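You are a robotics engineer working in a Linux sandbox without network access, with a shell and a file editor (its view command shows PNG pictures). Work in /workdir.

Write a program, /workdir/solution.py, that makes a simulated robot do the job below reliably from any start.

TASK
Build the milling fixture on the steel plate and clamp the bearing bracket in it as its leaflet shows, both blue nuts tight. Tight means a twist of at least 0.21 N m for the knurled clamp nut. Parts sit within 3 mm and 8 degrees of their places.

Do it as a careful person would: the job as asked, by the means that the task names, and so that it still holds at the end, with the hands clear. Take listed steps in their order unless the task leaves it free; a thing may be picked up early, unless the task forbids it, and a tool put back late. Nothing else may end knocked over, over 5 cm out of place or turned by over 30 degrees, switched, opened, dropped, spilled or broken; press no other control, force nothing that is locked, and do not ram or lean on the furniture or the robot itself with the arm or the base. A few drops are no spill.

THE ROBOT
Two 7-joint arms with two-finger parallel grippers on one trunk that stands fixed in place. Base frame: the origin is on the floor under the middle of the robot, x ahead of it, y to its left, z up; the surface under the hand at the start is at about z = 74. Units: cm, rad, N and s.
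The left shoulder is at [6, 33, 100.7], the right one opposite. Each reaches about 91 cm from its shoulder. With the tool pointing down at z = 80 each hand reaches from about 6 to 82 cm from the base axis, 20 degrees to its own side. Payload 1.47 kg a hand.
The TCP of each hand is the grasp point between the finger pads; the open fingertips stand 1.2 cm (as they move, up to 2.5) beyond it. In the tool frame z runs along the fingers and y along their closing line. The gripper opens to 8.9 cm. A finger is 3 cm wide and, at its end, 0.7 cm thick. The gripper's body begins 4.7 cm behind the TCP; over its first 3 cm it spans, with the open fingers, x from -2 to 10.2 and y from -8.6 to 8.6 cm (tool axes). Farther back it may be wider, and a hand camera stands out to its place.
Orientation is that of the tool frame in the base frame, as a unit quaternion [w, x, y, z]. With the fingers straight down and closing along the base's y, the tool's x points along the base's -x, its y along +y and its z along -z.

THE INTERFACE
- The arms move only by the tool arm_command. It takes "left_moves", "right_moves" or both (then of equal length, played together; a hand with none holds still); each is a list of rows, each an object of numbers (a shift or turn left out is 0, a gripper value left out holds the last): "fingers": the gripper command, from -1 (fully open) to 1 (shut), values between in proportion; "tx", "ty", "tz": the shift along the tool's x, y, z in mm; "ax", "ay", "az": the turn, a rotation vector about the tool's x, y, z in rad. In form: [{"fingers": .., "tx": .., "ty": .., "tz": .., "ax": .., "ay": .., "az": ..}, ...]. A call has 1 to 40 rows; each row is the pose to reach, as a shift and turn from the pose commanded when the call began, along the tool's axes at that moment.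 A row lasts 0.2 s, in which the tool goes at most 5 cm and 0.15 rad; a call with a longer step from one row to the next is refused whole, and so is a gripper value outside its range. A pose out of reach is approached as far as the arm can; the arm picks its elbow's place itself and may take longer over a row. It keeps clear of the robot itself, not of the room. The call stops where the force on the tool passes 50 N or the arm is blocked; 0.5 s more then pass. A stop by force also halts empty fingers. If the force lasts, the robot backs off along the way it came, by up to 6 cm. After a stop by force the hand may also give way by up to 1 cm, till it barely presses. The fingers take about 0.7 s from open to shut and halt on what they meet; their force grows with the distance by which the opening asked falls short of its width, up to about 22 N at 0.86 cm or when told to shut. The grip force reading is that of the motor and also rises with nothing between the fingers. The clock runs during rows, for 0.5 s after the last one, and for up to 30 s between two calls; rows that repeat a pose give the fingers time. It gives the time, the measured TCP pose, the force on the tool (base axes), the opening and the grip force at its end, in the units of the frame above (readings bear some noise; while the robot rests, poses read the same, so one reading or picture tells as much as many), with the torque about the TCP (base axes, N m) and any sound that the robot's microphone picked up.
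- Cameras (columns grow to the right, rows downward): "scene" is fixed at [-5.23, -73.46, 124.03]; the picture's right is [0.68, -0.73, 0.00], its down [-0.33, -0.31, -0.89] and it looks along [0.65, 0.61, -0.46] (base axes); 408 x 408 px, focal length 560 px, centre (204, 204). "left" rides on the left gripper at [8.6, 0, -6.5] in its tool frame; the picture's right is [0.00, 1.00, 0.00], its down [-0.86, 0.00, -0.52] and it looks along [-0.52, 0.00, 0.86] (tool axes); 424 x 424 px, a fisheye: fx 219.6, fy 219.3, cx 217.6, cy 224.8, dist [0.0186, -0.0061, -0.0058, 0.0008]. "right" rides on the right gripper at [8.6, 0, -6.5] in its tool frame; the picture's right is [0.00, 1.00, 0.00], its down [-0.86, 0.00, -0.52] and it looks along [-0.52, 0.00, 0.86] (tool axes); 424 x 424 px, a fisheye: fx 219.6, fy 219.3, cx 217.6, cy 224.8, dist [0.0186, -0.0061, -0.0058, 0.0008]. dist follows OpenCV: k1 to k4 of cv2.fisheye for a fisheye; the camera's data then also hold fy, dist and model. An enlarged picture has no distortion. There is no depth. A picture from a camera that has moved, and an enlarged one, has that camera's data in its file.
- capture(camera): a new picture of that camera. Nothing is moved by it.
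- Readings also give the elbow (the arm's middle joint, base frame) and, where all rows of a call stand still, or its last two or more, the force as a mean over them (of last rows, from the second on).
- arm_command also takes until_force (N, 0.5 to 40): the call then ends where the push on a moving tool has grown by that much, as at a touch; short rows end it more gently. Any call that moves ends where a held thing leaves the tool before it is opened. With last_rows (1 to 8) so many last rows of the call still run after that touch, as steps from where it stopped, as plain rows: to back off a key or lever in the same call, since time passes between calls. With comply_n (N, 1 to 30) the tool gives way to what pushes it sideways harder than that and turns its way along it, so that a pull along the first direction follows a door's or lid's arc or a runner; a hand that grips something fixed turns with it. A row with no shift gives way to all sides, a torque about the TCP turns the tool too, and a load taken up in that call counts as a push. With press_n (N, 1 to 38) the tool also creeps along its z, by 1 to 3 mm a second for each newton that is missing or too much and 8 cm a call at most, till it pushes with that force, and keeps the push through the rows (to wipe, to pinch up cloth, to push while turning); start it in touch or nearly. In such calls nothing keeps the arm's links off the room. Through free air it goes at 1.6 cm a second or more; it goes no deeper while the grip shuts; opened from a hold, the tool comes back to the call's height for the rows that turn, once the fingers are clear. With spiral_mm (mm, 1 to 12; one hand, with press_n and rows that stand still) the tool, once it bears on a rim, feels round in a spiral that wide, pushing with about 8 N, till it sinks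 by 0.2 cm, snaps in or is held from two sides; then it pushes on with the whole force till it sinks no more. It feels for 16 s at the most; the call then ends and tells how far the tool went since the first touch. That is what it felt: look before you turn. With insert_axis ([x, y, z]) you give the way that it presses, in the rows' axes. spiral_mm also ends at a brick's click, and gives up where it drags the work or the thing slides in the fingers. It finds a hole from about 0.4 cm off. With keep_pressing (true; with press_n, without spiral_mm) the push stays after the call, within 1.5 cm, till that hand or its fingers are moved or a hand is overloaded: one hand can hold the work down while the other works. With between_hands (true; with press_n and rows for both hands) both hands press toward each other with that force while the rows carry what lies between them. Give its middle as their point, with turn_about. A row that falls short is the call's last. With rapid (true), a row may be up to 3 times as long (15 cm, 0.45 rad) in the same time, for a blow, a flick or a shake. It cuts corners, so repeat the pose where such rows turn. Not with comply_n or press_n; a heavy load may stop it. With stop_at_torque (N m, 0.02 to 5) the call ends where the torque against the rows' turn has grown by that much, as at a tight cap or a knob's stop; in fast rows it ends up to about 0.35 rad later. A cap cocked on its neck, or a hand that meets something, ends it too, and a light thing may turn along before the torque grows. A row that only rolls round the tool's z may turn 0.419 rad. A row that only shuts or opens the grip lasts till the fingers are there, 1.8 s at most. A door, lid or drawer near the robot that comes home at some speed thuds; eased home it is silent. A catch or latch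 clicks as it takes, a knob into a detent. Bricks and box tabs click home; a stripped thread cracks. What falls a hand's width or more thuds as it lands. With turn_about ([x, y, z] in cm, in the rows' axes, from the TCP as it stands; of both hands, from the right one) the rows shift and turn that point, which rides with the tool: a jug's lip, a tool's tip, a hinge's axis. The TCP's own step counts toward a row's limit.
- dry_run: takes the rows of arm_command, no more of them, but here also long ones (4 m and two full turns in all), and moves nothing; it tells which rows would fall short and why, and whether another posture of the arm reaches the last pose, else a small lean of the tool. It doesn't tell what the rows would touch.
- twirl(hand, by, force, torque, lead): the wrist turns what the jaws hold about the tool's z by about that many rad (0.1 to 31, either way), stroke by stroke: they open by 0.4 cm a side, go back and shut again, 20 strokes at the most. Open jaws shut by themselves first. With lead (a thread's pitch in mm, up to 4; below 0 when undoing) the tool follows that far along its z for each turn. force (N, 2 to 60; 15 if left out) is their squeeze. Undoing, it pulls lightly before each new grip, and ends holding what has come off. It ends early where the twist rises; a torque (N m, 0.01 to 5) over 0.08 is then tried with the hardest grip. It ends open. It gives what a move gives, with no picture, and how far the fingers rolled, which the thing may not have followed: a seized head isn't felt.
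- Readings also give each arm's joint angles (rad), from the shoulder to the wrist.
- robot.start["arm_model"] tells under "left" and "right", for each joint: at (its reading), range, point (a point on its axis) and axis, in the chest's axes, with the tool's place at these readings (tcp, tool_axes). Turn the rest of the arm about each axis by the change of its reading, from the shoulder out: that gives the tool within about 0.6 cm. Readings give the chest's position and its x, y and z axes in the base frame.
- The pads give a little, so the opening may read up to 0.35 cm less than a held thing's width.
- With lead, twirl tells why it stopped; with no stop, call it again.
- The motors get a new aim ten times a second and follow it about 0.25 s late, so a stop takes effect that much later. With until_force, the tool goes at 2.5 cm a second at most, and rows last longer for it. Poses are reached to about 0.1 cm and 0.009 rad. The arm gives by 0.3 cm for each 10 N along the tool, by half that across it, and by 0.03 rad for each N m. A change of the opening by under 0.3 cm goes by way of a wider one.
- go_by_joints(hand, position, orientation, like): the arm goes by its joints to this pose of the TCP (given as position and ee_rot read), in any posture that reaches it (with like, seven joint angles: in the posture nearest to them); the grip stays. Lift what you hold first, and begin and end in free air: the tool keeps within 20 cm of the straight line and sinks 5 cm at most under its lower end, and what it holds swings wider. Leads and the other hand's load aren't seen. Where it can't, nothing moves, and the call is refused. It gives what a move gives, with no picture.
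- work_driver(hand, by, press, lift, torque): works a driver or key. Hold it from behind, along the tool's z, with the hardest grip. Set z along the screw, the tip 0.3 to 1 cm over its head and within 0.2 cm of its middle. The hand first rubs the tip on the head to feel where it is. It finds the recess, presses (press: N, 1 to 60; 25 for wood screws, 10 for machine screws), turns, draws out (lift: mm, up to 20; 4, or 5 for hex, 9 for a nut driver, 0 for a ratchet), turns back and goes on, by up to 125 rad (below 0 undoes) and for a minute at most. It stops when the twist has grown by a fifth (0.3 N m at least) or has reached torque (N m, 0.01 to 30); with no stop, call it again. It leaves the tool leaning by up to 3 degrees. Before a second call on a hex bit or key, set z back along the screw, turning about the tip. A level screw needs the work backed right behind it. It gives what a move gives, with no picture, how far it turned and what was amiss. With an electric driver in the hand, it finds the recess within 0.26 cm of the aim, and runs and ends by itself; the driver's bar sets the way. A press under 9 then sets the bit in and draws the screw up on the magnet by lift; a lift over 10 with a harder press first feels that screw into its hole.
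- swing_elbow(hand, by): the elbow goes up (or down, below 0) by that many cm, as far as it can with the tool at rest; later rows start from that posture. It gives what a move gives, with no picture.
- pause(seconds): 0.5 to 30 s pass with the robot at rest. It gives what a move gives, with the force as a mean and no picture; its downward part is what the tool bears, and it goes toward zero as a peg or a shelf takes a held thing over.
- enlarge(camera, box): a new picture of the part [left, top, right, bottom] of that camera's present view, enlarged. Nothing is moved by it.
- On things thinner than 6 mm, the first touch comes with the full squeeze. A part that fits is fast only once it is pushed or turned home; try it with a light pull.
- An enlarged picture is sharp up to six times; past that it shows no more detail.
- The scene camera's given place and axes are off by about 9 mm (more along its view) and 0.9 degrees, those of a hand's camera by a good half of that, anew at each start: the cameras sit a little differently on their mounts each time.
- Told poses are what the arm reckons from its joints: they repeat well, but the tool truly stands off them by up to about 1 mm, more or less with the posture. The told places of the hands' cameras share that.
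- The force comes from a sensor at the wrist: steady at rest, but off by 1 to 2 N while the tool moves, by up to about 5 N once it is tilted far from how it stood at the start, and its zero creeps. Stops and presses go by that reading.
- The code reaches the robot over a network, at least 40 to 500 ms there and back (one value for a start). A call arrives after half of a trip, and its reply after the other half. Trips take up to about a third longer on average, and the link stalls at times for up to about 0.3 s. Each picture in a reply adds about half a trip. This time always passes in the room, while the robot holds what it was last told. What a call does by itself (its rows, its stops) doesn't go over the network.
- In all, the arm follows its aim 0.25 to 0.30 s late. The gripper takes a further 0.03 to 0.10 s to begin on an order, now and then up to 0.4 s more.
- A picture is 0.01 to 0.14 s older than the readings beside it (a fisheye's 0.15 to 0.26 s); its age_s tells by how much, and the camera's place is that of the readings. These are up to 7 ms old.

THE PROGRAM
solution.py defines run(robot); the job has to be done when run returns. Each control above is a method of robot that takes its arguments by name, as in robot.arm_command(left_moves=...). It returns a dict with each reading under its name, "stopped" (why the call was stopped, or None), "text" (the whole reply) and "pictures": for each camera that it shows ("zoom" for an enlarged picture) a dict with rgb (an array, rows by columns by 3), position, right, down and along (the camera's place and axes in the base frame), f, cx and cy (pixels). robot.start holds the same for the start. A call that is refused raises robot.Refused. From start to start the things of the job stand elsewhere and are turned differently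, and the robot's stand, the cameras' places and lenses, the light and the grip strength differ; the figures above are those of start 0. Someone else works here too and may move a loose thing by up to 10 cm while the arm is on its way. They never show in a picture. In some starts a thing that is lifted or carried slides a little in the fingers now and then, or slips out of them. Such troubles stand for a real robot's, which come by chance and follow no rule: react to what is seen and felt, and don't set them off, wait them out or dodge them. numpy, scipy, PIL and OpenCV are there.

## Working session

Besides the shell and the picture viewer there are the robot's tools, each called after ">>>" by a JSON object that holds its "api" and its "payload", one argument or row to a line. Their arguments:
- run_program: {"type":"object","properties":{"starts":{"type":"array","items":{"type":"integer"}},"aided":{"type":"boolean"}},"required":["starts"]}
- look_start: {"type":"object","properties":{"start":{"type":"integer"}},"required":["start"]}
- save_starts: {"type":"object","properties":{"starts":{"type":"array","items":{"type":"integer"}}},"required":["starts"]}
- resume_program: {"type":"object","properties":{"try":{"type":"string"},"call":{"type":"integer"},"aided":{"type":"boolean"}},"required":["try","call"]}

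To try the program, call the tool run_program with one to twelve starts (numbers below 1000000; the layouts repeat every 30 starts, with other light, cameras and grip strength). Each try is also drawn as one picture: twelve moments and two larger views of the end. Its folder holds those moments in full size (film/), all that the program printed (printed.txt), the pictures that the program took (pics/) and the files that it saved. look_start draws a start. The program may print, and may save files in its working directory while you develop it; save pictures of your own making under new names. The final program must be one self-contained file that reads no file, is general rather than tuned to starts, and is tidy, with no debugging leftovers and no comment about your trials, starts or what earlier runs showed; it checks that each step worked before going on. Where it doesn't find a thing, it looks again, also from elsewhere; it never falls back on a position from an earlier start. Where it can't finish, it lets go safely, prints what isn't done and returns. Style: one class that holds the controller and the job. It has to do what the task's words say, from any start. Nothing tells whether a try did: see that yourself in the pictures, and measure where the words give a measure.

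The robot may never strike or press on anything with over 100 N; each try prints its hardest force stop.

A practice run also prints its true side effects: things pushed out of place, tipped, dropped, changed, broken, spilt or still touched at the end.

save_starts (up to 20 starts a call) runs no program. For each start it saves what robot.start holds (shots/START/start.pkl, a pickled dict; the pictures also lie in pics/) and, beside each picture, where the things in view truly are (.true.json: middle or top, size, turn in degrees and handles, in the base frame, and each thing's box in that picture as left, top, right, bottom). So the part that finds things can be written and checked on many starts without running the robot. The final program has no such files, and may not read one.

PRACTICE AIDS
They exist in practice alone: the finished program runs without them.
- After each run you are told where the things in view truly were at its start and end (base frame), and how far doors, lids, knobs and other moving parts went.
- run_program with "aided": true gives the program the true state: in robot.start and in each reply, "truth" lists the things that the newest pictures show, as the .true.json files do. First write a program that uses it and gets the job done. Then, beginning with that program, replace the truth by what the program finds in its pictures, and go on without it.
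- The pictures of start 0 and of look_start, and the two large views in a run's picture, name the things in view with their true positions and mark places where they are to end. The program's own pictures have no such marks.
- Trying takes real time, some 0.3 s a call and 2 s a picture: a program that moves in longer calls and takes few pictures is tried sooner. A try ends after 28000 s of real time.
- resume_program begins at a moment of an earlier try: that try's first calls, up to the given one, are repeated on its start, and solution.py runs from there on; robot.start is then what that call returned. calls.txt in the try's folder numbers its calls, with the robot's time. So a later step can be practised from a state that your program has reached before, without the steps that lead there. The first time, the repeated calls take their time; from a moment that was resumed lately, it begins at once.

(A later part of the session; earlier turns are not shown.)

```bash
cd /workdir; sed -n 330,680p dev/src/c_robot.py
```

```text
    def over_bench(self, point):
        return np.r_[point[:2], PLATE_TOP + self.bench[map_cells(apply(invert(self.plate), point))] + 1]

    def identify(self, kind, point):
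        """Looks at a spot from two sides, and notes the part if one of this kind lies there."""
        for _ in range(2):
            radius, wanted = kind.radius + 2, ring(point, 0.8, 0.3)[:, :3]
            views = [self.view_from(point, SIDE_VIEWS[0], 0, radius, wanted=wanted)]
            views.append(self.view_from(point, SIDE_VIEWS[1], self.commanded[self.hand][4], radius, self.hand, wanted=wanted))
            pose = self.recognise(views, kind, point)
            shown = clarity(views, kind, pose)
            if shown < STILL_THERE or np.linalg.norm(pose[:3, 3] - point) < 1.4:
                break
            point = pose[:3, 3]
        if shown > FOUND and least_support(views, kind.shape, pose) > 0.2:
            self.note(Record(kind=kind, pose=pose, shown=shown, placed=False, twist=0.0))

    def note(self, found):
        """Adds a part to those known, unless one that shows better is in the same spot or its kind is complete."""
        def within(a, b):
            return b.kind.shape.inside(apply(invert(b.pose) @ a.pose, 0.5 * a.kind.skin)).mean()

        rivals = [part for part in self.parts if apart(found.pose, part.pose) < (0.8 if part.placed else 1.3)
                  or within(found, part) > 0.25 or not part.placed and within(part, found) > 0.15]
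        if all(found.shown > rival.shown and not rival.placed for rival in rivals):
            self.parts.append(found)
            for rival in rivals:
                self.lose(rival, rival.pose)
            if self.missing(found.kind) < 0:
                self.forget(min(self.loose(found.kind), key=lambda part: part.shown))

    def recognise(self, views, kind, point):
        """The pose near a point in which a part of this kind best explains the views. Away from the placed parts,
        on which it may lie, it rather rests on the bench than floats."""
        on_fixture = any(np.linalg.norm((part.pose[:3, 3] - point)[:2]) < part.kind.radius + kind.radius
                         for part in self.parts if part.placed)

        def plausible(gap):
            return np.interp(gap, (-0.45, -0.25, 0.3, 0.5), (0, 1, 1, 0.9 if on_fixture else 0.65))

        def guess(middle):
            def weigh(axes):
                return plausible(self.heights_over_floor(kind, axes, middle + level).min(1)[:, None] + rises).ravel()

            colour = kind.colour if kind.round or kind.colour == "black" else None
            rough = likely_poses(views, kind.shape, middle, turns, shifts, 6, detail, weigh, colour)
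            flipped = [(pose @ flip)[:3, :3] for pose, flip in product(rough, [np.eye(4), *kind.flips])]
            return likely_poses(views, kind.shape, middle, flipped, shifts, 14, detail, weigh, colour)

        def gaps(pose):
            return self.heights_over_floor(kind, pose[:3, :3], pose[:3, 3])

        def merit(pose):
            evidence = support(views, kind.shape, pose) - CHANCE + COLOUR_WEIGHT * contrast(views, kind, pose)
            return evidence.sum() * plausible(gaps(pose).min())

        detail = min(14, 36 / kind.radius)
        reach = 1.2 + kind.radius / 3
        level, rises = lattice(*[spaced(-reach, reach, 1.4 / detail)] * 2, [0]), spaced(-2.4, 3.4, 0.2)
        shifts = (level[:, None] + rises[:, None] * UP).reshape(-1, 3)
        turns = [self.plate[:3, :3] @ axes for axes in kind.turns]
        guesses = guess(point) + (guess(point + 2 * UP) if on_fixture and point[2] < PLATE_TOP + 2 else [])
        poses = [fit(views, kind.shape, start, [0.4] * 3 + [0.15] * 3, np.array([3.5, 2.8, 1.7, 1.1, 0.7]) * first)
                 for start, first in product(guesses, (1 / detail, 0.5 / detail))]
        pose = max(poses, key=merit)
        pose = max([pose, *(refit(views, kind.shape, pose @ flip) for flip in kind.flips)],
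                   key=lambda way_round: clarity(views, kind, way_round) * plausible(gaps(way_round).min()))
        if abs(pose[2, 2]) > np.cos(0.6):
            axes = turn(z=np.arctan2(pose[1, 0], pose[0, 0])) @ (np.eye(3) if pose[2, 2] > 0 else TOOL_DOWN)
            flat = fit(views, kind.shape, frame(pose[:3, 3], axes), [0.3, 0.3, 0.3, 1e-4, 1e-4, 0.05], (0.15, 0.08, 0.05))
            if support(views, kind.shape, flat).mean() > 0.88 * support(views, kind.shape, pose).mean():
                pose = flat
        gap = gaps(pose)
        on_one_level = np.ptp(gap - apply(pose, kind.skin)[:, 2]) < 0.01
        return raised(pose, -gap.min()) if on_one_level and abs(gap.min()) < 0.35 else pose

    def search(self, kind, place):
        """Looks for a part of a kind: round where one was last, round the place that it was meant for, then all over."""
        point = self.last_seen.pop(kind.name, None)
        if point is not None:
            x, y, _ = apply(invert(self.plate), point)
            spots = [(x + dx, np.clip(y + dy, -18, 7)) for dx, dy in ((-5, -5), (5, 1))]
            self.take_stock(self.survey(spots), [kind], patience=2, thorough=True)
            for spot in (self.over_bench(point), *apply(self.plate, place[:3, 3] + lattice((0, 2.7, -2.7), [0], [0]))):
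                if self.wanting(kind):
                    self.identify(kind, spot)
        for doubting, (dx, dy) in enumerate(((7, 5), (-5, -3))):
            if not self.loose(kind):
                self.take_stock(self.survey([(x + dx, y + dy) for x, y in SURVEY]), [kind], 7, True, doubting)

    # ------------------------------------------------------------ planning

    def over_stroke(self, costs, stroke):
        """For costs of evenly spaced spins, the worst within a clockwise stroke from each."""
        steps = round(stroke * costs.shape[-1] / (2 * np.pi))
        return np.max([np.roll(costs, step, -1) for step in range(steps + 1)], 0)

    def grasp_costs(self, hand, kind, pose, layers, stroke=0.0):
        """For a part at this pose, the cost of each grasp of its kind and the tool pose that has it."""
        grasps = kind.grasps
        tools = pose @ kind.alike[None] @ grasps.tools[:, None]
        costs = self.effort(hand, tools.reshape(-1, 4, 4)).reshape(tools.shape[:2])
        costs += 3 * tools[..., 2, 1] ** 2 + 20 * np.abs(kind.alike[:, 2, 1])
        for width in np.unique(grasps.widths):
            open_to = np.isfinite(costs) & (grasps.widths == width)[:, None]
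            costs[open_to] += self.clearance_cost(layers, tools[open_to], width)
        costs = self.over_stroke(costs, stroke)
        return Record(costs=costs.min(1), tools=tools[np.arange(len(costs)), costs.argmin(1)])

    def grasp_tables(self, part, pose, layers, stroke=0.0):
        return {hand: self.grasp_costs(hand, part.kind, pose, layers, stroke) for hand in SHOULDERS}

    def link(self, part, source, target):
        """The cheapest hand and grasp that suit two poses of a part."""
        grasps = part.kind.grasps
        totals = {hand: source[hand].costs + target[hand].costs + grasps.costs + 0.2 * (hand != self.hand)
                  for hand in SHOULDERS}
        hand = min(totals, key=lambda side: totals[side].min())
        best = totals[hand].argmin()
        return Record(cost=totals[hand][best], part=part, hand=hand, grasp=grasps.tools[best], width=grasps.widths[best],
                      tool=source[hand].tools[best], target=target[hand].tools[best], rest=None)

    def resting_poses(self, part):
        """Where a part can be set down on the board to be taken afresh: upright; on its side, if it stays so;
        tilted, if it is squat enough to fall upright from there; and as it lies now, if that is elsewhere."""
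        kind = part.kind
        free = np.uint8(self.obstacles(part)[0] < BOARD + 0.2) * np.uint8(self.bench == BOARD)
        spots = lattice(range(-16, 17, 2), (-11, -13, -15), [0])
        room = CELL * cv2.distanceTransform(free, cv2.DIST_L2, 5)[map_cells(spots)]
        spot = spots[np.argmax(np.minimum(room, kind.radius + 3) - 0.03 * np.abs(apply(self.plate, spots)[:, 1]))]
        headings = [turn(z=heading) for heading in np.radians(np.arange(0, 360, 45))]
        now = invert(self.plate) @ part.pose
        _, y, z = kind.points.T
        side = z[y < y.min() + 0.05]
        families = (headings[:1 if kind.round else 8],
                    [axes @ turn(x=np.pi / 2) for axes in headings if side.min() < 0 < side.max()],
                    [axes @ turn(x=tilt) for axes in headings for tilt in (0.6, -0.6) if z.max() < 0.7 * kind.radius],
                    [axes @ now[:3, :3] for axes in headings if np.linalg.norm((now[:3, 3] - spot)[:2]) > 4])
        return [[self.plate @ frame(spot + UP * (BOARD - (kind.points @ axes[2]).min()), axes) for axes in attitudes]
                for attitudes in families]

    def plan_for(self, part, goal):
        """The first move of a part toward its goal: straight there if that is easy, else to a resting place.
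        Where the fingers cannot get low enough to lay it down, it is let go from a little above."""
        layers = self.obstacles(part)
        here, there = self.grasp_tables(part, part.pose, layers), self.grasp_tables(part, goal, layers, part.kind.stroke)
        best = self.link(part, here, there)
        upright, lying, tilted, unchanged = self.resting_poses(part)
        onward = [(0, there)]
        for rests, drops, worth, at_worst in ((upright, [0], 4, 30), (lying, (0, 0.4, 0.8, 1.2), 9, 30),
                                              (tilted, (0, 0.4), 20, 15), (unchanged, (0, 0.4), 30, 40)):
            for rest in rests if best.cost > worth else []:
                between = self.grasp_tables(part, rest, layers)
                remaining = 1 + min(at_worst, *(cost + self.link(part, between, tables).cost for cost, tables in onward))
                if rests is upright:
                    onward.append((remaining, between))
                for drop in drops:
                    if remaining + 4 * drop < best.cost:
                        step = self.link(part, here, self.grasp_tables(part, raised(rest, drop), layers) if drop else between)
                        step.cost, step.rest = step.cost + remaining + 4 * drop, raised(rest, drop)
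                        best = min(best, step, key=lambda option: option.cost)
        return best

    def plan(self, kind, place):
        """The next move toward filling a place, if there is one: which part, by which hand and grasp, and where to.
        A part that has fallen near the place comes first, as it may be in the way."""
        goal = raised(self.plate @ place, kind.gap)
        steps = [step for step in (self.plan_for(part, goal) for part in self.loose(kind)) if np.isfinite(step.cost)]
        return min(steps, key=lambda step: (apart(step.part.pose, goal) > 2 * kind.radius + 3, step.cost), default=None)

    def ways_to_open_ground(self, part, layers):
        """The likeliest level shifts that bring a part into the open, each with its cost. One just tried costs more."""
        skin, shares = apply(part.pose, part.kind.skin), spaced(0, 0.8, 0.2)

        def hindrance(way):
            swept = apply(invert(self.plate), skin + shares[:, None, None] * way + 0.4 * UP)
            rubbing = (swept[..., 2] < layers[(0, *map_cells(swept))]).mean()
            tried = sum(np.linalg.norm(way - other) < 2.5 for other in self.shoved[-3:])
            return 60 * rubbing + 0.5 * np.linalg.norm(swept[-1].mean(0) - (0, -12, BOARD)) + tried

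        ways = ring((0, 0, 0), 5, 1.9)[:, :3] @ self.plate[:3, :3].T
        return sorted(((hindrance(way), way) for way in ways), key=lambda choice: choice[0])[:8]

    def shoving_poses(self, part, way, layers):
        """Poses (cost, hand, tool) from which the shut fingers meet a part when they go that way as low as they can."""
        kind, along = part.kind, way / np.linalg.norm(way)
        offsets = lattice(spaced(0, kind.radius + 2.2, 0.6), spaced(-1.6, 1.6, 0.8), [0.3]) @ [-along, np.cross(UP, along), -UP]
        tools = np.array([tool_pose([*part.pose[:3, 3] + offset, heading, pitch, 0]) @ frame((0, 0, -fingertip(0)))
                          for offset, heading, pitch in product(offsets, spaced(-2.4, 2.4, 0.3), spaced(-0.5, 1, 0.25))])
        tools = tools[np.any([np.isfinite(self.effort(hand, tools)) for hand in SHOULDERS], 0)]
        fingers, body = hand_points(0)
        points, levels = np.vstack([fingers, body]), np.repeat([0, 1], [len(fingers), len(body)])
        shifts = [frame(share * way) for share in spaced(0, 1, 0.125)]
        tools[:, 2, 3] -= np.min([headroom(layers, invert(self.plate) @ shift @ tools, points, levels) for shift in shifts], 0).clip(None, 0)
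        tips = np.insert(fingers[fingers[:, 2] > fingertip(0) - 1.2], 3, 1, 1).T
        bite = sum(kind.shape.inside((invert(part.pose) @ raised(shift, 0.15) @ tools @ tips)[:, :3].transpose(0, 2, 1)).sum(1)
                   for shift in shifts)
        tools, bite = tools[bite > 0], bite[bite > 0]
        lands_on_it = collides(with_margins(self.heights_of([part])), invert(self.plate) @ tools, points, 0)
        costs = {hand: self.effort(hand, tools) + self.effort(hand, shifts[-1] @ tools) + 12 / np.sqrt(bite) + 12 * lands_on_it
                 for hand in SHOULDERS}
        return [(cost, hand, tool) for hand in SHOULDERS for cost, tool in zip(costs[hand], tools) if np.isfinite(cost)]

    # ------------------------------------------------------------ taking and placing

    def shove(self, part):
        """Moves a part toward open ground with the shut fingertips: from behind it, or pressed on it if they land on it."""
        layers = self.obstacles(part)
        choices = [(hindrance + cost, hand, tool, way) for hindrance, way in self.ways_to_open_ground(part, layers)
                   for cost, hand, tool in self.shoving_poses(part, way, layers)]
        for _, hand, tool, way in sorted(choices, key=lambda choice: choice[0])[:40]:
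            if np.isfinite(self.effort(hand, tool[None])[0]) and self.travel(raised(tool, 9), hand, [tool, frame(way) @ tool]):
                self.shoved.append(way)
                self.set_fingers(0)
                if self.glide(tool, 0.3, until_force=4):
                    self.glide(frame(way) @ tool, 0.25, until_force=8)
                else:
                    self.glide(frame(way) @ self.tool(), 0.2, press_n=4, insert_axis=self.downward())
                self.glide(raised(self.tool(), 9), 0.8)
                self.set_fingers(FULL_OPENING / 2)
                return

    def downward(self):
        return (-UP @ self.tool()[:3, :3]).tolist()

    def check_way_round(self, part, view, pose):
        """Raises if a view shows that a part is the other way round, and notes how it really lies."""
        flip = None if part.placed else turned_over(view, part.kind, pose)
        if flip is not None:
            part.pose = pose @ flip
            if part is self.held:
                part.grip, part.origin = invert(self.tool()) @ part.pose, part.origin @ flip
            raise RuntimeError(f"the {part.kind.name} is the other way round")

    def last_look(self, part):
        """A part's pose by a look from where the hand is, or None if it is not there. If it is hidden, touch has to tell."""
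        kind = part.kind
        if self.hidden(apply(part.pose, kind.skin), self.tool()[None], part)[0] > 0.4:
            return part.pose
        view = self.look(part.pose[:3, 3], kind.radius + 1.2)
        seen = locate(view, kind.shape, part.pose, [0.2, 0.2, 0.04, 0.01, 0.01, 0.01 if kind.round else 0.03])
        if apart(seen, part.pose) > 0.7 or clarity([view], kind, seen) < STILL_THERE:
            return None
        self.check_way_round(part, view, seen)
        return seen

    def reach_for(self, step):
        """Puts the open fingers round a part, aiming by a last look. Gives the way back, or None if the part is gone."""
        part, kind = step.part, step.part.kind
        closing = step.tool[:3, 1]
        away = UP - closing[2] * closing
        lowest = apply(step.tool, hand_points(step.width)[0])[:, 2].min()
        back = frame(away * max(apply(part.pose, kind.points)[:, 2].max() + 1.2 - lowest, 2.5) / away[2])
        if not self.travel(back @ step.tool, step.hand, [step.tool, step.target]):
            raise RuntimeError(f"the arm cannot take the {kind.name} that way")
        self.set_fingers(step.width + FINGER_PLAY)
        seen = self.last_look(part)
        if seen is not None:
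            tool = seen @ invert(part.pose) @ step.tool
            part.pose, part.width = seen, step.width
            self.glide(back @ tool)
            if self.glide(tool, 0.4, until_force=6) or apart(self.tool(), tool) < 0.25:
                part.grip = invert(self.tool()) @ tool @ invert(step.grasp)
                return back @ tool
            self.glide(back @ tool)
        self.barred.append((self.hand, step.tool))
        return None

    def way_out(self, part):
        """The least sideways shift that brings the held part out from under a placed one, so that it can be lifted."""
        shifts = np.array([frame(shift) for shift in sorted(lattice(*[spaced(-3, 3, 0.25)] * 2, [0]), key=np.linalg.norm)])
        poses = invert(self.plate) @ shifts @ raised(part.pose, 0.4)
        if not collides(with_margins(self.heights_of(self.roofs())), poses[:1], part.kind.skin, 0)[0]:
            return shifts[0]
        layers = self.obstacles(part)
        room = self.clearance_cost(layers, shifts @ raised(self.tool(), 0.4), part.width)
        return shifts[np.argmin(collides(layers, poses, part.kind.skin, 1) | np.isinf(room))]

    def lift(self, part, above):
        """Lifts the part that the fingers have shut on. Tells whether it came free."""
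        start, shift = self.tool(), self.way_out(part)
        if shift[:3, 3].any():
            self.glide(shift @ raised(start, 0.15), 0.2, until_force=6)
            above = frame((*(self.tool() - start)[:2, 3], 0)) @ above
        return self.glide(above, 0.5, until_force=12)

    def miss(self, part):
        """Forgets a part that was not as it seemed: it has been moved, or if it never showed well it was a mistake."""
        if part.shown < SURE:
            self.set_aside(part)
        else:
            self.lose(part, part.pose)

    def pick(self, step):
        part = step.part
        above = self.reach_for(step)
        if above is None:
            self.miss(part)
            raise RuntimeError(f"the {part.kind.name} is not as it was")
        self.set_fingers(0)
        if abs(self.reading("gripper_width") - step.width + 0.05) > 0.35:
            self.set_fingers(step.width + FINGER_PLAY)
            self.glide(above)
            self.miss(part)
            raise RuntimeError(f"the fingers missed the {part.kind.name}")
        self.held, part.origin = part, self.tool() @ part.grip
        part.grip[1, 3] = 0
        if not self.lift(part, above):
            self.let_go(part)
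            part.placed = any(apart(part.pose, self.plate @ place) < 1.2 for place in part.kind.places if part.kind.stroke)
            if not part.placed:
                self.barred.append((self.hand, step.tool))
                self.lose(part, part.pose)
            raise RuntimeError(f"the {part.kind.name} is held fast")

    def check_hold(self):
        """Sees how the part really sits in the fingers, and tells how far that is from what was thought."""
        part, kind, tool = self.held, self.held.kind, self.tool()
        expected = tool @ part.grip
        view = self.look(expected[:3, 3], kind.radius + 1.2)
        turns = [(0, angle, 0) for angle in np.radians(np.arange(-42, 43, 6))]
        poses = [locate(view, kind.shape, raised(expected, -slide), [0.1, 0.08, 0.08, 0.005, 0.03, 0.005], tool[:3, :3])
                 for slide in (0, 0.4, 0.8)]
        poses.append(locate(view, kind.shape, expected, [0.4, 0.08, 0.3, 0.005, 0.05, 0.005], tool[:3, :3], turns))
        shown = np.array([clarity([view], kind, pose) for pose in poses])
        if shown.max() < 0.2:
            raise RuntimeError(f"the {kind.name} does not show in the fingers")
        aside = np.array([np.linalg.norm((pose - expected)[:2, 3]) for pose in poses])
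        part.pose = poses[np.argmax(shown - np.minimum([0, 0.06, 0.06, 0.12] + 0.3 * aside, 0.13))]
        part.grip = invert(tool) @ part.pose
        self.check_way_round(part, view, part.pose)
        return np.abs(apply(part.pose, kind.skin) - apply(expected, kind.skin)).max()

    def carry(self, goal, height, stroke=0.0):
        """Brings the held part to this height over its goal, and gives the goal as turned to suit the hand."""
        part, kind = self.held, self.held.kind
        alike = spins(72) if kind.round else kind.alike
        tools = goal @ alike @ invert(part.grip)
        layers = self.obstacles(part)
        room = np.minimum(*(self.clearance_cost(layers, raised(tools, rise), part.width) + 8 * rise for rise in (0, 0.25)))
        for _ in range(5):
            costs = self.over_stroke(self.effort(self.hand, tools) + room + 20 * np.abs(alike[:, 2, 1]), stroke)
            best = costs.argmin()
            if np.isfinite(costs[best]) and self.travel(raised(tools[best], height), self.hand, [tools[best]]):
                return goal @ alike[best]
        raise RuntimeError(f"the arm cannot bring the {kind.name} there")

    def hover(self, goal, height, stroke=0.0):
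        """Like carry, but comes anew if the part turns out to have slid in the fingers."""
        for _ in range(3):
```

```bash
cd /workdir; sed -n 680,970p dev/src/c_robot.py; cat dev/src/z_debug.py
```

```text
        for _ in range(3):
            turned_goal = self.carry(goal, height, stroke)
            if self.check_hold() < 0.35:
                break
        return turned_goal

    def aim(self, goal):
        """The tool pose that puts the held part at the goal, with as little turning as its shape allows."""
        part = self.held
        if part.kind.round:
            between = goal[:3, :3].T @ self.tool()[:3, :3] @ part.grip[:3, :3]
            goal = goal @ frame(axes=turn(z=np.arctan2(between[1, 0] - between[0, 1], between[0, 0] + between[1, 1])))
        return goal @ invert(part.grip)

    def let_go(self, part):
        self.held = None
        self.set_fingers(part.width + FINGER_PLAY)
        lowest = apply(self.tool(), hand_points(part.width)[0])[:, 2].min()
        self.glide(raised(self.tool(), max(apply(part.pose, part.kind.points)[:, 2].max() + 1.2 - lowest, 2)), 0.8)

    def set_down(self, rest, watching=True):
        """Puts the held part down on the bench, and looks how it has come to lie."""
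        part = self.held
        rest = self.hover(rest, 1.5) if watching else self.carry(rest, 1.5)
        tool = self.aim(rest)
        self.glide(raised(tool, 0.5 if watching else 1.5))
        self.glide(raised(tool, -0.5), 0.06, until_force=3)
        part.pose = self.tool() @ part.grip
        self.let_go(part)
        self.lose(part, part.pose)
        self.identify(part.kind, self.over_bench(part.pose[:3, 3]))

    def insert(self, place):
        """Puts the held part in its place on the plate, or starts it on its thread."""
        part, kind = self.held, self.held.kind
        entry = kind.entry - kind.gap
        for attempt in range(4):
            goal = self.hover(raised(self.plate @ place, kind.gap), entry + 0.8, kind.stroke)
            goal = self.plate_as_seen() @ invert(self.plate) @ goal
            tool = self.aim(goal)
            home = tool[2, 3] + (THREAD_LENGTH + 0.2 if kind.stroke else 0.25 + 0.6 * kind.gap + 2 * slant(goal))
            self.glide(raised(tool, entry + 0.4))
            self.glide(raised(tool, -0.3), 0.12, until_force=4 if kind.stroke else 6)
            if attempt and self.tool()[2, 3] > home:
                self.feel_in()
            if self.tool()[2, 3] < home + 0.1 * bool(kind.stroke) and (not kind.stroke or self.start_thread(part)):
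                part.pose = raised(self.plate @ place, THREAD_LENGTH if kind.stroke else 0)
                self.let_go(part)
                part.placed = self.shows_in_place(part)
                if part.placed:
                    return
                self.lose(part, part.pose)
                raise RuntimeError(f"the {kind.name} does not show in its place")
            self.glide(raised(self.tool(), tool[2, 3] + entry + 0.8 - self.tool()[2, 3]), 0.4)
        raise RuntimeError(f"the {kind.name} did not go home")

    def feel_in(self):
        self.play([self.commanded[self.hand]] * 3, press_n=9, spiral_mm=4, insert_axis=self.downward())
        self.commanded[self.hand] = course_of(self.tool(), self.commanded[self.hand][3])

    def shows_in_place(self, part):
        """Whether a part shows where it was put and the right way round, if need be from other sides."""
        point, radius = part.pose[:3, 3], part.kind.radius + 1.2
        for offset in (None, *SIDE_VIEWS):
            view = self.view_from(point, offset, 0, radius, self.hand) if offset else self.look(point, radius)
            seen = locate(view, part.kind.shape, part.pose, [0.14, 0.14, 0.05, 0.02, 0.02, 0.03])
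            if apart(seen, part.pose) < 0.45 and clarity([view], part.kind, seen) > STILL_THERE:
                return turned_over(view, part.kind, seen) is None
        return False

    # ------------------------------------------------------------ the nuts

    def round_nut(self, nut, headings):
        """Courses with the tool at these headings round a nut's axis, as it now stands to the nut."""
        return [np.r_[nut.pose[:3, 3] + turn(z=heading) @ nut.arm, heading, nut.lean] for heading in headings]

    def take_bearings(self, nut):
        course = self.commanded[self.hand]
        nut.arm, nut.lean = turn(z=-course[3]) @ (course[:3] - nut.pose[:3, 3]), course[4:]

    def swing(self, nut, heading, pace=0.14, **options):
        """Turns the hand round a nut's axis to a heading. Tells whether it got there."""
        start = self.commanded[self.hand][3]
        headings = np.linspace(start, heading, int(abs(heading - start) / pace) + 2)
        return self.play(self.round_nut(nut, headings), **options, **({"rapid": True} if pace > 0.15 else {}))

    def stroke_limits(self, nut):
        """The first and last heading of the longest stroke that the arm can make from here round a nut."""
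        now = self.commanded[self.hand]
        headings = now[3] + 0.1 * np.arange(-52, 53)
        tools = np.array([tool_pose(course) for course in self.round_nut(nut, headings)])
        room = self.clearance_cost(self.obstacles(nut), raised(tools, 0.15), nut.width)
        stretches = np.cumsum(~np.isfinite(arm_strain(self.hand, tools) + room) & (headings != now[3]))
        free = headings[stretches == stretches[52]][1:]
        for trim in (0.05, 0.15, 0.25, 0.35):
            first, last = np.quantile(np.r_[free, now[3]], (1 - trim, trim))
            way = np.r_[np.linspace(now[3], first, 12), np.linspace(first, last, 20)]
            if first - last > 0.3 and self.reaches([now, *self.round_nut(nut, way)]):
                return first, last
        self.barred.append((self.hand, self.tool()))
        raise RuntimeError("the arm has no room to turn the nut")

    def load(self, nut):
        """The force on the tool, and the twist that it bears about a nut's axis."""
        force = np.array(self.reading("force"))
        return np.r_[force, self.reading("ft_torque")[2] + np.cross(self.tool()[:3, 3] - nut.pose[:3, 3], force)[2] / 100]

    def start_thread(self, nut):
        """Turns the held nut on the end of its stud under a light push, and tries by a light pull whether it has taken."""
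        nut.pose = self.tool() @ nut.grip
        self.take_bearings(nut)
        heading = self.commanded[self.hand][3] - nut.kind.stroke
        self.swing(nut, heading, press_n=4, insert_axis=self.downward(), stop_at_torque=0.2)
        self.commanded[self.hand] = course_of(self.tool(), heading)
        before = self.tool()
        self.glide(raised(before, 1.2), 0.08, until_force=7)
        return apart(self.tool(), before) < 0.4

    def torque_here(self, nut):
        return self.commanded[self.hand][3], self.load(nut)[3]

    def final_stroke(self, nut, first, last):
        """Turns a nut that is near its seat in small steps, up to the twist aimed at. Gives the most that it bore.
        The wrist's zero changes with the heading, so it is read with open fingers at both ends of the stroke."""
        def twists(readings, zeros):
            headings, torques = np.transpose(readings)
            return torques - np.interp(headings, *np.transpose(sorted(zeros)))

        zeros = [self.torque_here(nut)]
        self.swing(nut, min(first, zeros[0][0] + 1.2))
        zeros.append(self.torque_here(nut))
        self.set_fingers(0)
        readings = []
        for heading in np.arange(zeros[1][0], min(last, zeros[1][0] - 0.1), -0.035)[1:31]:
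            self.swing(nut, heading)
            readings.append(self.torque_here(nut))
            if twists(readings, zeros)[-1] > TIGHTEN_TO:
                break
        self.set_fingers(nut.width + FINGER_PLAY)
        self.sink(nut, zeros[1][0])
        return twists(readings, [zeros[1], self.torque_here(nut)]).max()

    def running_stroke(self, nut, first, last):
        """Turns a free nut by a whole stroke, quickly while it is far from its seat. Tells whether it has come snug.
        The force that goes with the grip shows how far the hand is off the nut's axis."""
        brisk = 0.3 if np.abs(nut.lean).max() < 0.05 else 0.14
        self.swing(nut, first, brisk)
        self.set_fingers(0)
        pace, torque = (brisk, 0.25) if nut.pose[2, 3] - NUT_SEAT > 0.28 else (0.14, 0.12)
        snug = not self.swing(nut, last, pace, stop_at_torque=torque)
        held = self.load(nut)
        self.set_fingers(nut.width + FINGER_PLAY)
        self.sink(nut, first)
        if not snug:
            nut.pose = frame((*np.clip(0.007 * (held - self.load(nut))[:2], -0.08, 0.08), 0)) @ nut.pose
        return snug

    def sink(self, nut, since):
        """Notes how far the nut has gone down its thread since the hand had that heading."""
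        travel = THREAD_PITCH * (since - self.commanded[self.hand][3]) / (2 * np.pi)
        nut.pose = raised(nut.pose, -np.clip(nut.pose[2, 3] - NUT_SEAT, 0, max(travel, 0)))

    def tighten(self, nut):
        """Screws a started nut down stroke by stroke, and tightens it."""
        rise = nut.pose[2, 3] - NUT_SEAT
        tables = self.grasp_tables(nut, raised(nut.pose, -rise), self.obstacles(nut), nut.kind.stroke)
        step = self.link(nut, tables, tables)
        step.tool = raised(step.tool, rise)
        if not np.isfinite(step.cost):
            self.barred = []
            raise RuntimeError("no way to turn the nut was found")
        if self.reach_for(step) is None:
            raise RuntimeError("the fingers did not get round the nut")
        self.take_bearings(nut)
        snug, nut.twist, good_strokes = nut.twist > 0.1, 0.0, 0
        try:
            for _ in range(60):
                if snug:
                    nut.twist = self.final_stroke(nut, *self.stroke_limits(nut))
                    snug, good_strokes = nut.twist > 0.1, good_strokes + (nut.twist > TIGHT + 0.04)
                else:
                    snug = self.running_stroke(nut, *self.stroke_limits(nut))
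                if nut.twist > TIGHTEN_TO - 0.02 or good_strokes >= 3 and nut.twist > TIGHT + 0.04:
                    break
        finally:
            self.let_go(nut)
        if nut.twist < TIGHT + 0.04:
            raise RuntimeError("the nut did not come tight")
        nut.pose = raised(nut.pose, NUT_SEAT - nut.pose[2, 3])
        if not self.shows_in_place(nut):
            raise RuntimeError("the nut does not show on its seat")

    # ------------------------------------------------------------ the job

    def empty_hand(self):
        """After a step that failed: puts down what the hand still holds, to be looked for afresh."""
        part = self.held
        upright, lying = self.resting_poses(part)[:2]
        for drop, rest in product((0, 0.5, 1.2), [*upright, part.origin, *lying]):
            if self.held:
                with suppress(RuntimeError):
                    self.set_down(raised(rest, drop), watching=False)
        if self.held:
            self.glide(raised(self.tool(), PLATE_TOP + TABLE - self.tool()[2, 3]), 0.3, until_force=3)
            part.pose = self.tool() @ part.grip
            self.let_go(part)
            self.lose(part, part.pose)

    def persist(self, tries, failure, step, *arguments):
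        """Repeats a step while it raises or tells that there is more to do."""
        for _ in range(tries):
            try:
                if not step(*arguments):
                    return
            except TROUBLES as trouble:
                print(f"Trying again: {trouble}.")
                if self.held:
                    with suppress(*TROUBLES):
                        self.empty_hand()
        raise RuntimeError(failure)

    def try_otherwise(self, kind):
        """With no way to take a part: first has the whole bench searched afresh, and the next time shoves the part."""
        self.barred = []
        for part in self.loose(kind):
            if self.was_awkward(part.pose[:3, 3]) and part.shown > SURE:
                self.lose(part, part.pose)
                self.shove(part)
            else:
                self.set_aside(part)

    def advance(self, kind, place):
        """Moves a part into a place, or nearer to it. Tells whether there is more to do."""
        if any(part.placed and part.kind is kind and apart(part.pose, self.plate @ place) < 1.2 for part in self.parts):
            return False
        if kind.name in self.last_seen and self.missing(kind) or not self.loose(kind):
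            self.search(kind, place)
        step = self.plan(kind, place)
        if step is None:
            self.try_otherwise(kind)
            raise RuntimeError(f"no {kind.name} was found that a hand can take")
        self.pick(step)
        if step.rest is None:
            self.insert(place)
        else:
            self.set_down(step.rest)
        return True

    def prepare(self):
        for self.hand in ("left", "right", "left", "right"):
            if not self.parked():
                self.unwind()
        self.find_plate()
        for hand in ("left", "right"):
            self.calibrate_camera(hand)
        views = self.survey(SURVEY)
        self.backdrop = backdrop(views, self.plate)
        self.take_stock(views, self.kit, patience=4)

    def nuts(self):
        return [part for part in self.parts if part.placed and part.kind.stroke]

    def report(self):
        for kind in self.kit:
            count = len(kind.places) - sum(part.placed for part in self.parts if part.kind is kind)
            if count:
                print(f"Not done: {count} x {kind.name} not in place.")
        twists = [nut.twist for nut in self.nuts()]
        print(f"Twist measured on the nuts (N m): {', '.join(f'{twist:.2f}' for twist in twists) or 'none'}.")
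        if sum(twist >= TIGHT for twist in twists) < len(STUDS):
            print("Not done: not both nuts are tight.")

    def build(self):
        try:
            self.persist(3, "the bench could not be surveyed", self.prepare)
            for kind in self.kit:
                for place in kind.places:
                    self.persist(20, f"a {kind.name} could not be put in its place", self.advance, kind, place)
            for nut in self.nuts() + self.nuts()[:1]:
                self.persist(6, "a nut could not be tightened", self.tighten, nut)
        except RuntimeError as trouble:
            print(f"Stopping: {trouble}.")
        try:
            self.persist(2, "a hand could not be parked", self.park)
        except RuntimeError as trouble:
            print(f"Not done: {trouble}.")
        self.report()


def run(robot):
    FixtureBuilder(robot).build()


# ================= DEBUG (development only)
import time as _time, pickle as _pickle, traceback as _tb, functools as _ft
np.set_printoptions(precision=2, suppress=True, linewidth=220)
_log = open("log.txt", "w", buffering=1); _joints = open("joints.txt", "w", buffering=1); _STATE = None; _B = [None]; _n = [0]; _calls = [0]; _truth = {}; _events = []
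def L(*a):
    b = _B[0]; print("[%4.0f c%d]" % (b.readings.get("clock", 0), _calls[0]), *a, file=_log)
def short(x):
    b = _B[0]
    if isinstance(x, Record):
        if hasattr(x, "name"): return x.name.split()[-1]
        if hasattr(x, "part"): return "%s %s cost %.1f w%.1f tool %s rest %s" % (short(x.part), x.hand, x.cost, x.width, course_of(x.tool, 0), short(x.rest) if x.rest is not None else "-")
        if hasattr(x, "kind"): return short(x.kind) + short(x.pose)
        return "rec"
    if isinstance(x, np.ndarray) and x.shape == (4, 4): return "%s T%.0f" % (x[:3, 3], np.degrees(slant(x)))
    if isinstance(x, (tuple, float)): return str(np.round(x, 2))
    if isinstance(x, list): return "[%d]" % len(x)
    return str(x)
def overlay(views, shape, pose, tag):
    ims = []
    for v in views:
        im = np.uint8(np.clip(v.rgb[..., ::-1], 0, 255)).copy()
        for u in outline(v, shape, pose)[1]: cv2.circle(im, (int(u[0] + .5), int(u[1] + .5)), 1, (0, 255, 255), -1)
        im = cv2.resize(im, (360, 360), interpolation=cv2.INTER_AREA); cv2.putText(im, "%d %s" % (_n[0], tag), (3, 14), 0, .5, (255, 255, 255), 1); ims.append(im)
    cv2.imwrite("o%03d_%s.jpg" % (_n[0], tag.split()[0]), np.hstack(ims)); _n[0] += 1
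    return _n[0] - 1
def near_truth(kind, pose):
    ts = [t for t in _truth.get("now", []) if t["name"].split()[-1] == kind.name.split()[-1]]
    if not ts: return ""
    t = min(ts, key=lambda t: np.linalg.norm(pose[:3, 3] - t["centre"])); return "err %s trueT%d" % (pose[:3, 3] - t["centre"], t["tilt"])
_where = [""]
_clarity = clarity; _cases = []; _make_view = make_view
def make_view(picture, tool, width, mount, white):
    v = _make_view(picture, tool, width, mount, white); v.raw = dict(key=(list(picture["position"]), picture["f"], picture["cx"]), tool=tool, width=width, mount=mount, white=white); return v
def clarity(views, kind, pose):
    c = _clarity(views, kind, pose); s = support(views, kind.shape, pose).mean()
    n = overlay(views, kind.shape, pose, "%s %s %.2f %.2f" % (_where[-1], short(kind), s, c))
    L("   shows#%d" % n, _where[-1], short(kind), short(pose), "%.2f" % s, "/%.2f" % c, "LOW" if c < 0.42 else "", near_truth(kind, pose))
    _cases.append(dict(n=n, where=_where[-1], kind=kind.name, pose=pose, views=[v.raw for v in views], plate=_B[0].plate, point=_point[0], truth=_truth.get("now")))
    return c
_point = [None]; _rec = FixtureBuilder.recognise
def _rec2(self, views, kind, point): _point[0] = point; return _rec(self, views, kind, point)
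FixtureBuilder.recognise = _rec2
class Spy:
    def __init__(s, r): s.r = r; s.start = r.start; s.Refused = r.Refused
    def __getattr__(s, name):
        def f(**k):
            r = getattr(s.r, name)(**k); _calls[0] += 1; h = _B[0].hand
            if "truth" in r and name in ("enlarge", "capture"): _truth["now"] = r["truth"]
            if h + "_joint angles" in r: print(_calls[0], h, _where[-1], np.array(r[h + "_position"]), np.array(r[h + "_joint angles"]), np.array(r[h + "_elbow"]), file=_joints)
            opts = {a: b for a, b in k.items() if "moves" not in a}
            if name == "dry_run":
                if any("short" in key for key in r): L("   dry:", r["text"][:400].replace("\n", " "), "J", np.array(_B[0].reading("joint angles")))
            elif name != "enlarge" and (opts or r.get("stopped")):
                L("    ", name, opts, "->", np.array(r[h + "_position"]), "F", np.array(r[h + "_force"]), "M", np.array(r[h + "_ft_torque"]), "w", r[h + "_gripper_width"], "g", r[h + "_grasp_force"], "|", str(r.get("stopped"))[:70])
            odd = {a: b for a, b in r.items() if not a.startswith(("left_", "right_", "chest", "left joints", "right joints", "stopped")) and a not in ("text", "pictures", "clock", "truth")}
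            if odd and name not in ("dry_run", "enlarge"): L("   ODD", str(odd)[:260])
            return r
        return f
def _wrap(name):
    f = getattr(FixtureBuilder, name)
    def g(self, *a, **k):
        t = _time.process_time(); _where.append(name)
        try: r = f(self, *a, **k)
        except RuntimeError as e:
            if not hasattr(e, "told"): e.told = 1; L("!!", name, *map(short, a), "RAISED", e); _events.append("%.0f:%s" % (self.readings["clock"], e))
            raise
        finally: _where.pop()
        extra = ""
        if name == "plate_as_seen": extra = "shift %s rot %s" % ((r - self.plate)[:3, 3], 100 * Rotation.from_matrix(r[:3, :3] @ self.plate[:3, :3].T).as_rotvec())
        if name in ("check_hold", "pick") and self.held: extra = "grip %s axis %s w %.2f" % (self.held.grip[:3, 3], self.held.grip[:3, 2], self.reading("gripper_width"))
        if name == "carry": extra = "course %s" % self.commanded[self.hand]
        if name == "aim": extra = "course %s" % course_of(r, 0)
        if name == "stroke_limits": extra = "nut %s" % a[0].pose[:3, 3]
        if name == "calibrate_camera": extra = "%s %s" % (self.plate[:3, 3], self.mount[self.hand][:3, 3])
        if name == "load": L("    load", r, "w", self.reading("gripper_width"), "h %.2f" % self.commanded[self.hand][3]); return r
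        if name == "advance" and not r: return r
        if name == "pick": extra += " F %s" % np.array(self.reading("force"))
        L(name, *map(short, a), "=>", short(r) if r is not None else "", extra, "cpu%.1f" % (_time.process_time() - t))
        if name in ("advance", "prepare", "tighten"): _save(self)
        return r
    setattr(FixtureBuilder, name, g)
def _save(b):
    st = {k: v for k, v in b.__dict__.items() if k not in ("robot", "kit", "parts", "readings", "held", "bench", "floor", "prepare")}
    st["parts"] = [dict(p.__dict__, kind=b.kit.index(p.kind) if 0 else [k.name for k in b.kit].index(p.kind.name)) for p in b.parts]
    st["held"] = next((i for i, p in enumerate(b.parts) if p is b.held), None); st["calls"] = _calls[0]; st["readings"] = {k: v for k, v in b.readings.items() if k not in ("pictures", "text", "truth")}
    st["backdrop"] = st["backdrop"].astype(np.float16); st["lens"] = {h: dict(p, rgb=p["rgb"][:, :1]) for h, p in b.robot.start["pictures"].items()}
    import zlib; open("state_%d.z" % _calls[0], "wb").write(zlib.compress(_pickle.dumps(st))); L("saved state", _calls[0])
def _load(robot):
    import zlib, base64
    st = _pickle.loads(zlib.decompress(base64.b64decode(_STATE))); spy = Spy(robot)
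    spy.start = dict(st.pop("readings"), **robot.start); spy.start["pictures"] = st.pop("lens"); _calls[0] = st.pop("calls")
    spy.start.setdefault("arm_model", {h: {"axis": [[0, 0, 1]] * 7} for h in SHOULDERS})
    b = FixtureBuilder(spy); held = st.pop("held"); b.__dict__.update(st); b.backdrop = b.backdrop.astype(np.float32)
    b.parts = [Record(**dict(p, kind=b.kit[p["kind"]])) for p in st["parts"]]; b.held = None if held is None else b.parts[held]
    b.prepare = lambda: None
    return b
_main = lambda b: b.build()
for _name in ("find_plate calibrate_camera identify search plan reach_for pick check_hold carry aim set_down plate_as_seen insert feel_in shows_in_place advance prepare "
              "way_out lift tighten start_thread load final_stroke shove stroke_limits unwind".split()):
    if hasattr(FixtureBuilder, _name): _wrap(_name)
_print = print
def run(robot):
    global print
    b = _load(robot) if _STATE else FixtureBuilder(Spy(robot)); _B[0] = b
    print = lambda *a, **k: _print(*a, **k) if k or not str(a[0]).startswith("Trying") else None
    try: _main(b)
    except Exception: _print(_tb.format_exc()[-300:]); L(_tb.format_exc())
    _pickle.dump(_cases, open("cases.pkl", "wb"))
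    _print("placed", sum(p.placed for p in b.parts), "cpu %.0f" % _time.process_time(), "events", len(_events))
```

```bash
cd /workdir; cat dev/mkstate.py dev/t_shove.py; sed -n 470,500p runs/023_start395/calls.txt | cut -c1-200; cat runs/023_start395/printed.txt; ls runs/023_start395 | head; tail -3 runs/023_start395/calls.txt | cut -c1-200
```

```text
# rebuilds a debug state from the pictures of a clean run: mkstate.py RUN_startS
from st import *
def views_of(js,h,B):
    vs=[]
    for j in js:
        v=make_view(dict(j,rgb=rgb(j)),np.eye(4),8.88,B.mount[h],B.white[h]); v.tool=v.told@invert(CAMERA); vs.append(v)
    return vs
def rebuild(d,plate_xy):
    P=pics(d); B.__init__(R); B.plate=frame((*plate_xy,PLATE_TOP),turn(z=-np.pi/2))
    for h,js in (('left',P[1:5]),('right',P[5:9])):
        vs=views_of(js,h,B); B.plate,B.mount[h]=calibrate(vs,B.plate)
        steel = apply(B.plate, lattice(range(-11, 12, 2), (-3, 3), [0]))[None]
        colours = np.vstack([sample(view.rgb, to_pixels(view, steel))[0] for view in vs]) + 1
        B.white[h] = B.white[h] * np.median(colours / colours[:, 1:2], 0)
    vs=[views_of([j],'left' if j['position'][1]>8 else 'right',B)[0] for j in P[9:19]]
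    B.backdrop=backdrop(vs,B.plate); return P
def place_all(names):
    B.parts=[]
    for k in KIT:
        for p in k.places[:names.get(k.name.split()[-1],0)]:
            B.parts.append(Record(kind=k,pose=raised(B.plate@p,THREAD_LENGTH if k.stroke else 0),shown=.8,placed=True,twist=0.))
def save(path,calls,readings=None):
    st={k:v for k,v in B.__dict__.items() if k not in ("robot","kit","parts","readings","held","bench","floor","prepare")}
    st['parts']=[dict(p.__dict__,kind=[k.name for k in KIT].index(p.kind.name)) for p in B.parts]; st['held']=None; st['calls']=calls
    st['readings']=readings or {k:v for k,v in B.readings.items() if k not in('pictures','text','truth')}
    st['backdrop']=st['backdrop'].astype(np.float16); st['lens']={h:dict(p,rgb=p['rgb'][:,:1]) for h,p in B.robot.start['pictures'].items()}
    open(path,'wb').write(zlib.compress(pickle.dumps(st)))
if __name__=='__main__':
    d='/workdir/runs/023_start395'; P=rebuild(d,(67,2)); print(B.plate[:3,3],B.mount['left'][:3,3],B.mount['right'][:3,3])
    place_all(dict(pad=3,pin=2,post=2,bracket=1,strap=2,washer=2,nut=1))
    N={int(os.path.basename(j['file']).split('_')[0]):j for j in P}
    vs=views_of([N[583],N[586]],'left',B); k=KIT[-1]; p=B.recognise(vs,k,np.array([64.5,8.7,77.8]))
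    print(p[:3,3],p[:3,2],np.degrees(slant(p)),clarity(vs,k,p))
    B.parts.append(Record(kind=k,pose=p,shown=.7,placed=False,twist=0.)); B.hand='left'; save('/workdir/dev/s395.z',0)
    cv2.imwrite('/tmp/m.png',np.hstack([draw(v,k.shape,p) for v in vs]))
    t=B.grasp_tables(B.parts[-1],p,B.obstacles(B.parts[-1])); print({h:np.isfinite(t[h].costs).sum() for h in t})
from st import *
def plan(part,show=3):
    layers=B.obstacles(part); t=time.time(); ch=[]
    for h,way in B.ways_to_open_ground(part,layers):
        r=B.shoving_poses(part,way,layers); 
        if r:
            c,hand,tool=min(r,key=lambda x:x[0]); ch.append((h+c,h,c,hand,tool,way,len(r)))
    ch.sort(key=lambda x:x[0])
    for tot,h,c,hand,tool,way,n in ch[:show]:
        print('  tot %.1f hind %.1f cost %.1f'%(tot,h,c),hand,'tip uv',apply(invert(B.plate)@tool,(0,0,fingertip(0))),'hp',course_of(tool,0)[3:5],'way',way@B.plate[:3,:3],n)
    if show: print('  t %.1f'%(time.time()-t))
    return ch
if __name__=='__main__':
    load('s395.z'); B.shoved=[]; part=B.parts[-1]; print(apply(invert(B.plate),part.pose[:3,3])); plan(part,8)
470 850.2 s arm_command
471 852.1 s arm_command
472 852.4 s dry_run
473 855.9 s arm_command
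474 856.0 s enlarge
475 856.8 s enlarge
476 858.2 s arm_command
477 860.0 s arm_command
478 863.3 s arm_command
479 866.0 s arm_command
480 867.1 s arm_command
481 868.6 s arm_command
482 868.7 s enlarge
483 898.9 s dry_run
484 903.0 s arm_command
485 903.2 s dry_run
486 905.9 s arm_command
487 906.0 s enlarge
488 906.4 s dry_run
489 909.1 s arm_command
490 909.2 s enlarge
491 909.7 s dry_run
492 912.1 s arm_command
493 912.3 s enlarge
494 912.7 s dry_run
495 915.4 s arm_command
496 915.5 s enlarge
497 916.0 s dry_run
498 918.5 s arm_command
499 918.6 s enlarge
500 919.0 s dry_run
Trying again: the rest pad slipped out of the fingers.
Trying again: the clamp nut slipped out of the fingers.
Trying again: no clamp nut was found that a hand can take.
Trying again: no clamp nut was found that a hand can take.
Trying again: no clamp nut was found that a hand can take.
Trying again: no clamp nut was found that a hand can take.
Trying again: no clamp nut was found that a hand can take.
Trying again: no clamp nut was found that a hand can take.
Trying again: no clamp nut was found that a hand can take.
Trying again: no clamp nut was found that a hand can take.
Trying again: no clamp nut was found that a hand can take.
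Trying again: no clamp nut was found that a hand can take.
Trying again: no clamp nut was found that a hand can take.
Trying again: no clamp nut was found that a hand can take.
Trying again: no clamp nut was found that a hand can take.
Trying again: no clamp nut was found that a hand can take.
Trying again: no clamp nut was found that a hand can take.
Trying again: no clamp nut was found that a hand can take.
Trying again: no clamp nut was found that a hand can take.
Trying again: no clamp nut was found that a hand can take.
Trying again: no clamp nut was found that a hand can take.
Trying again: no clamp nut was found that a hand can take.
Stopping: a clamp nut could not be put in its place.
Not done: 1 x clamp nut not in place.
Twist measured on the nuts (N m): 0.00.
Not done: not both nuts are tight.
calls.txt
film
film.png
pics
printed.txt
solution.py
751 1756.0 s dry_run
752 1759.7 s arm_command
753 1762.6 s go_by_joints
```

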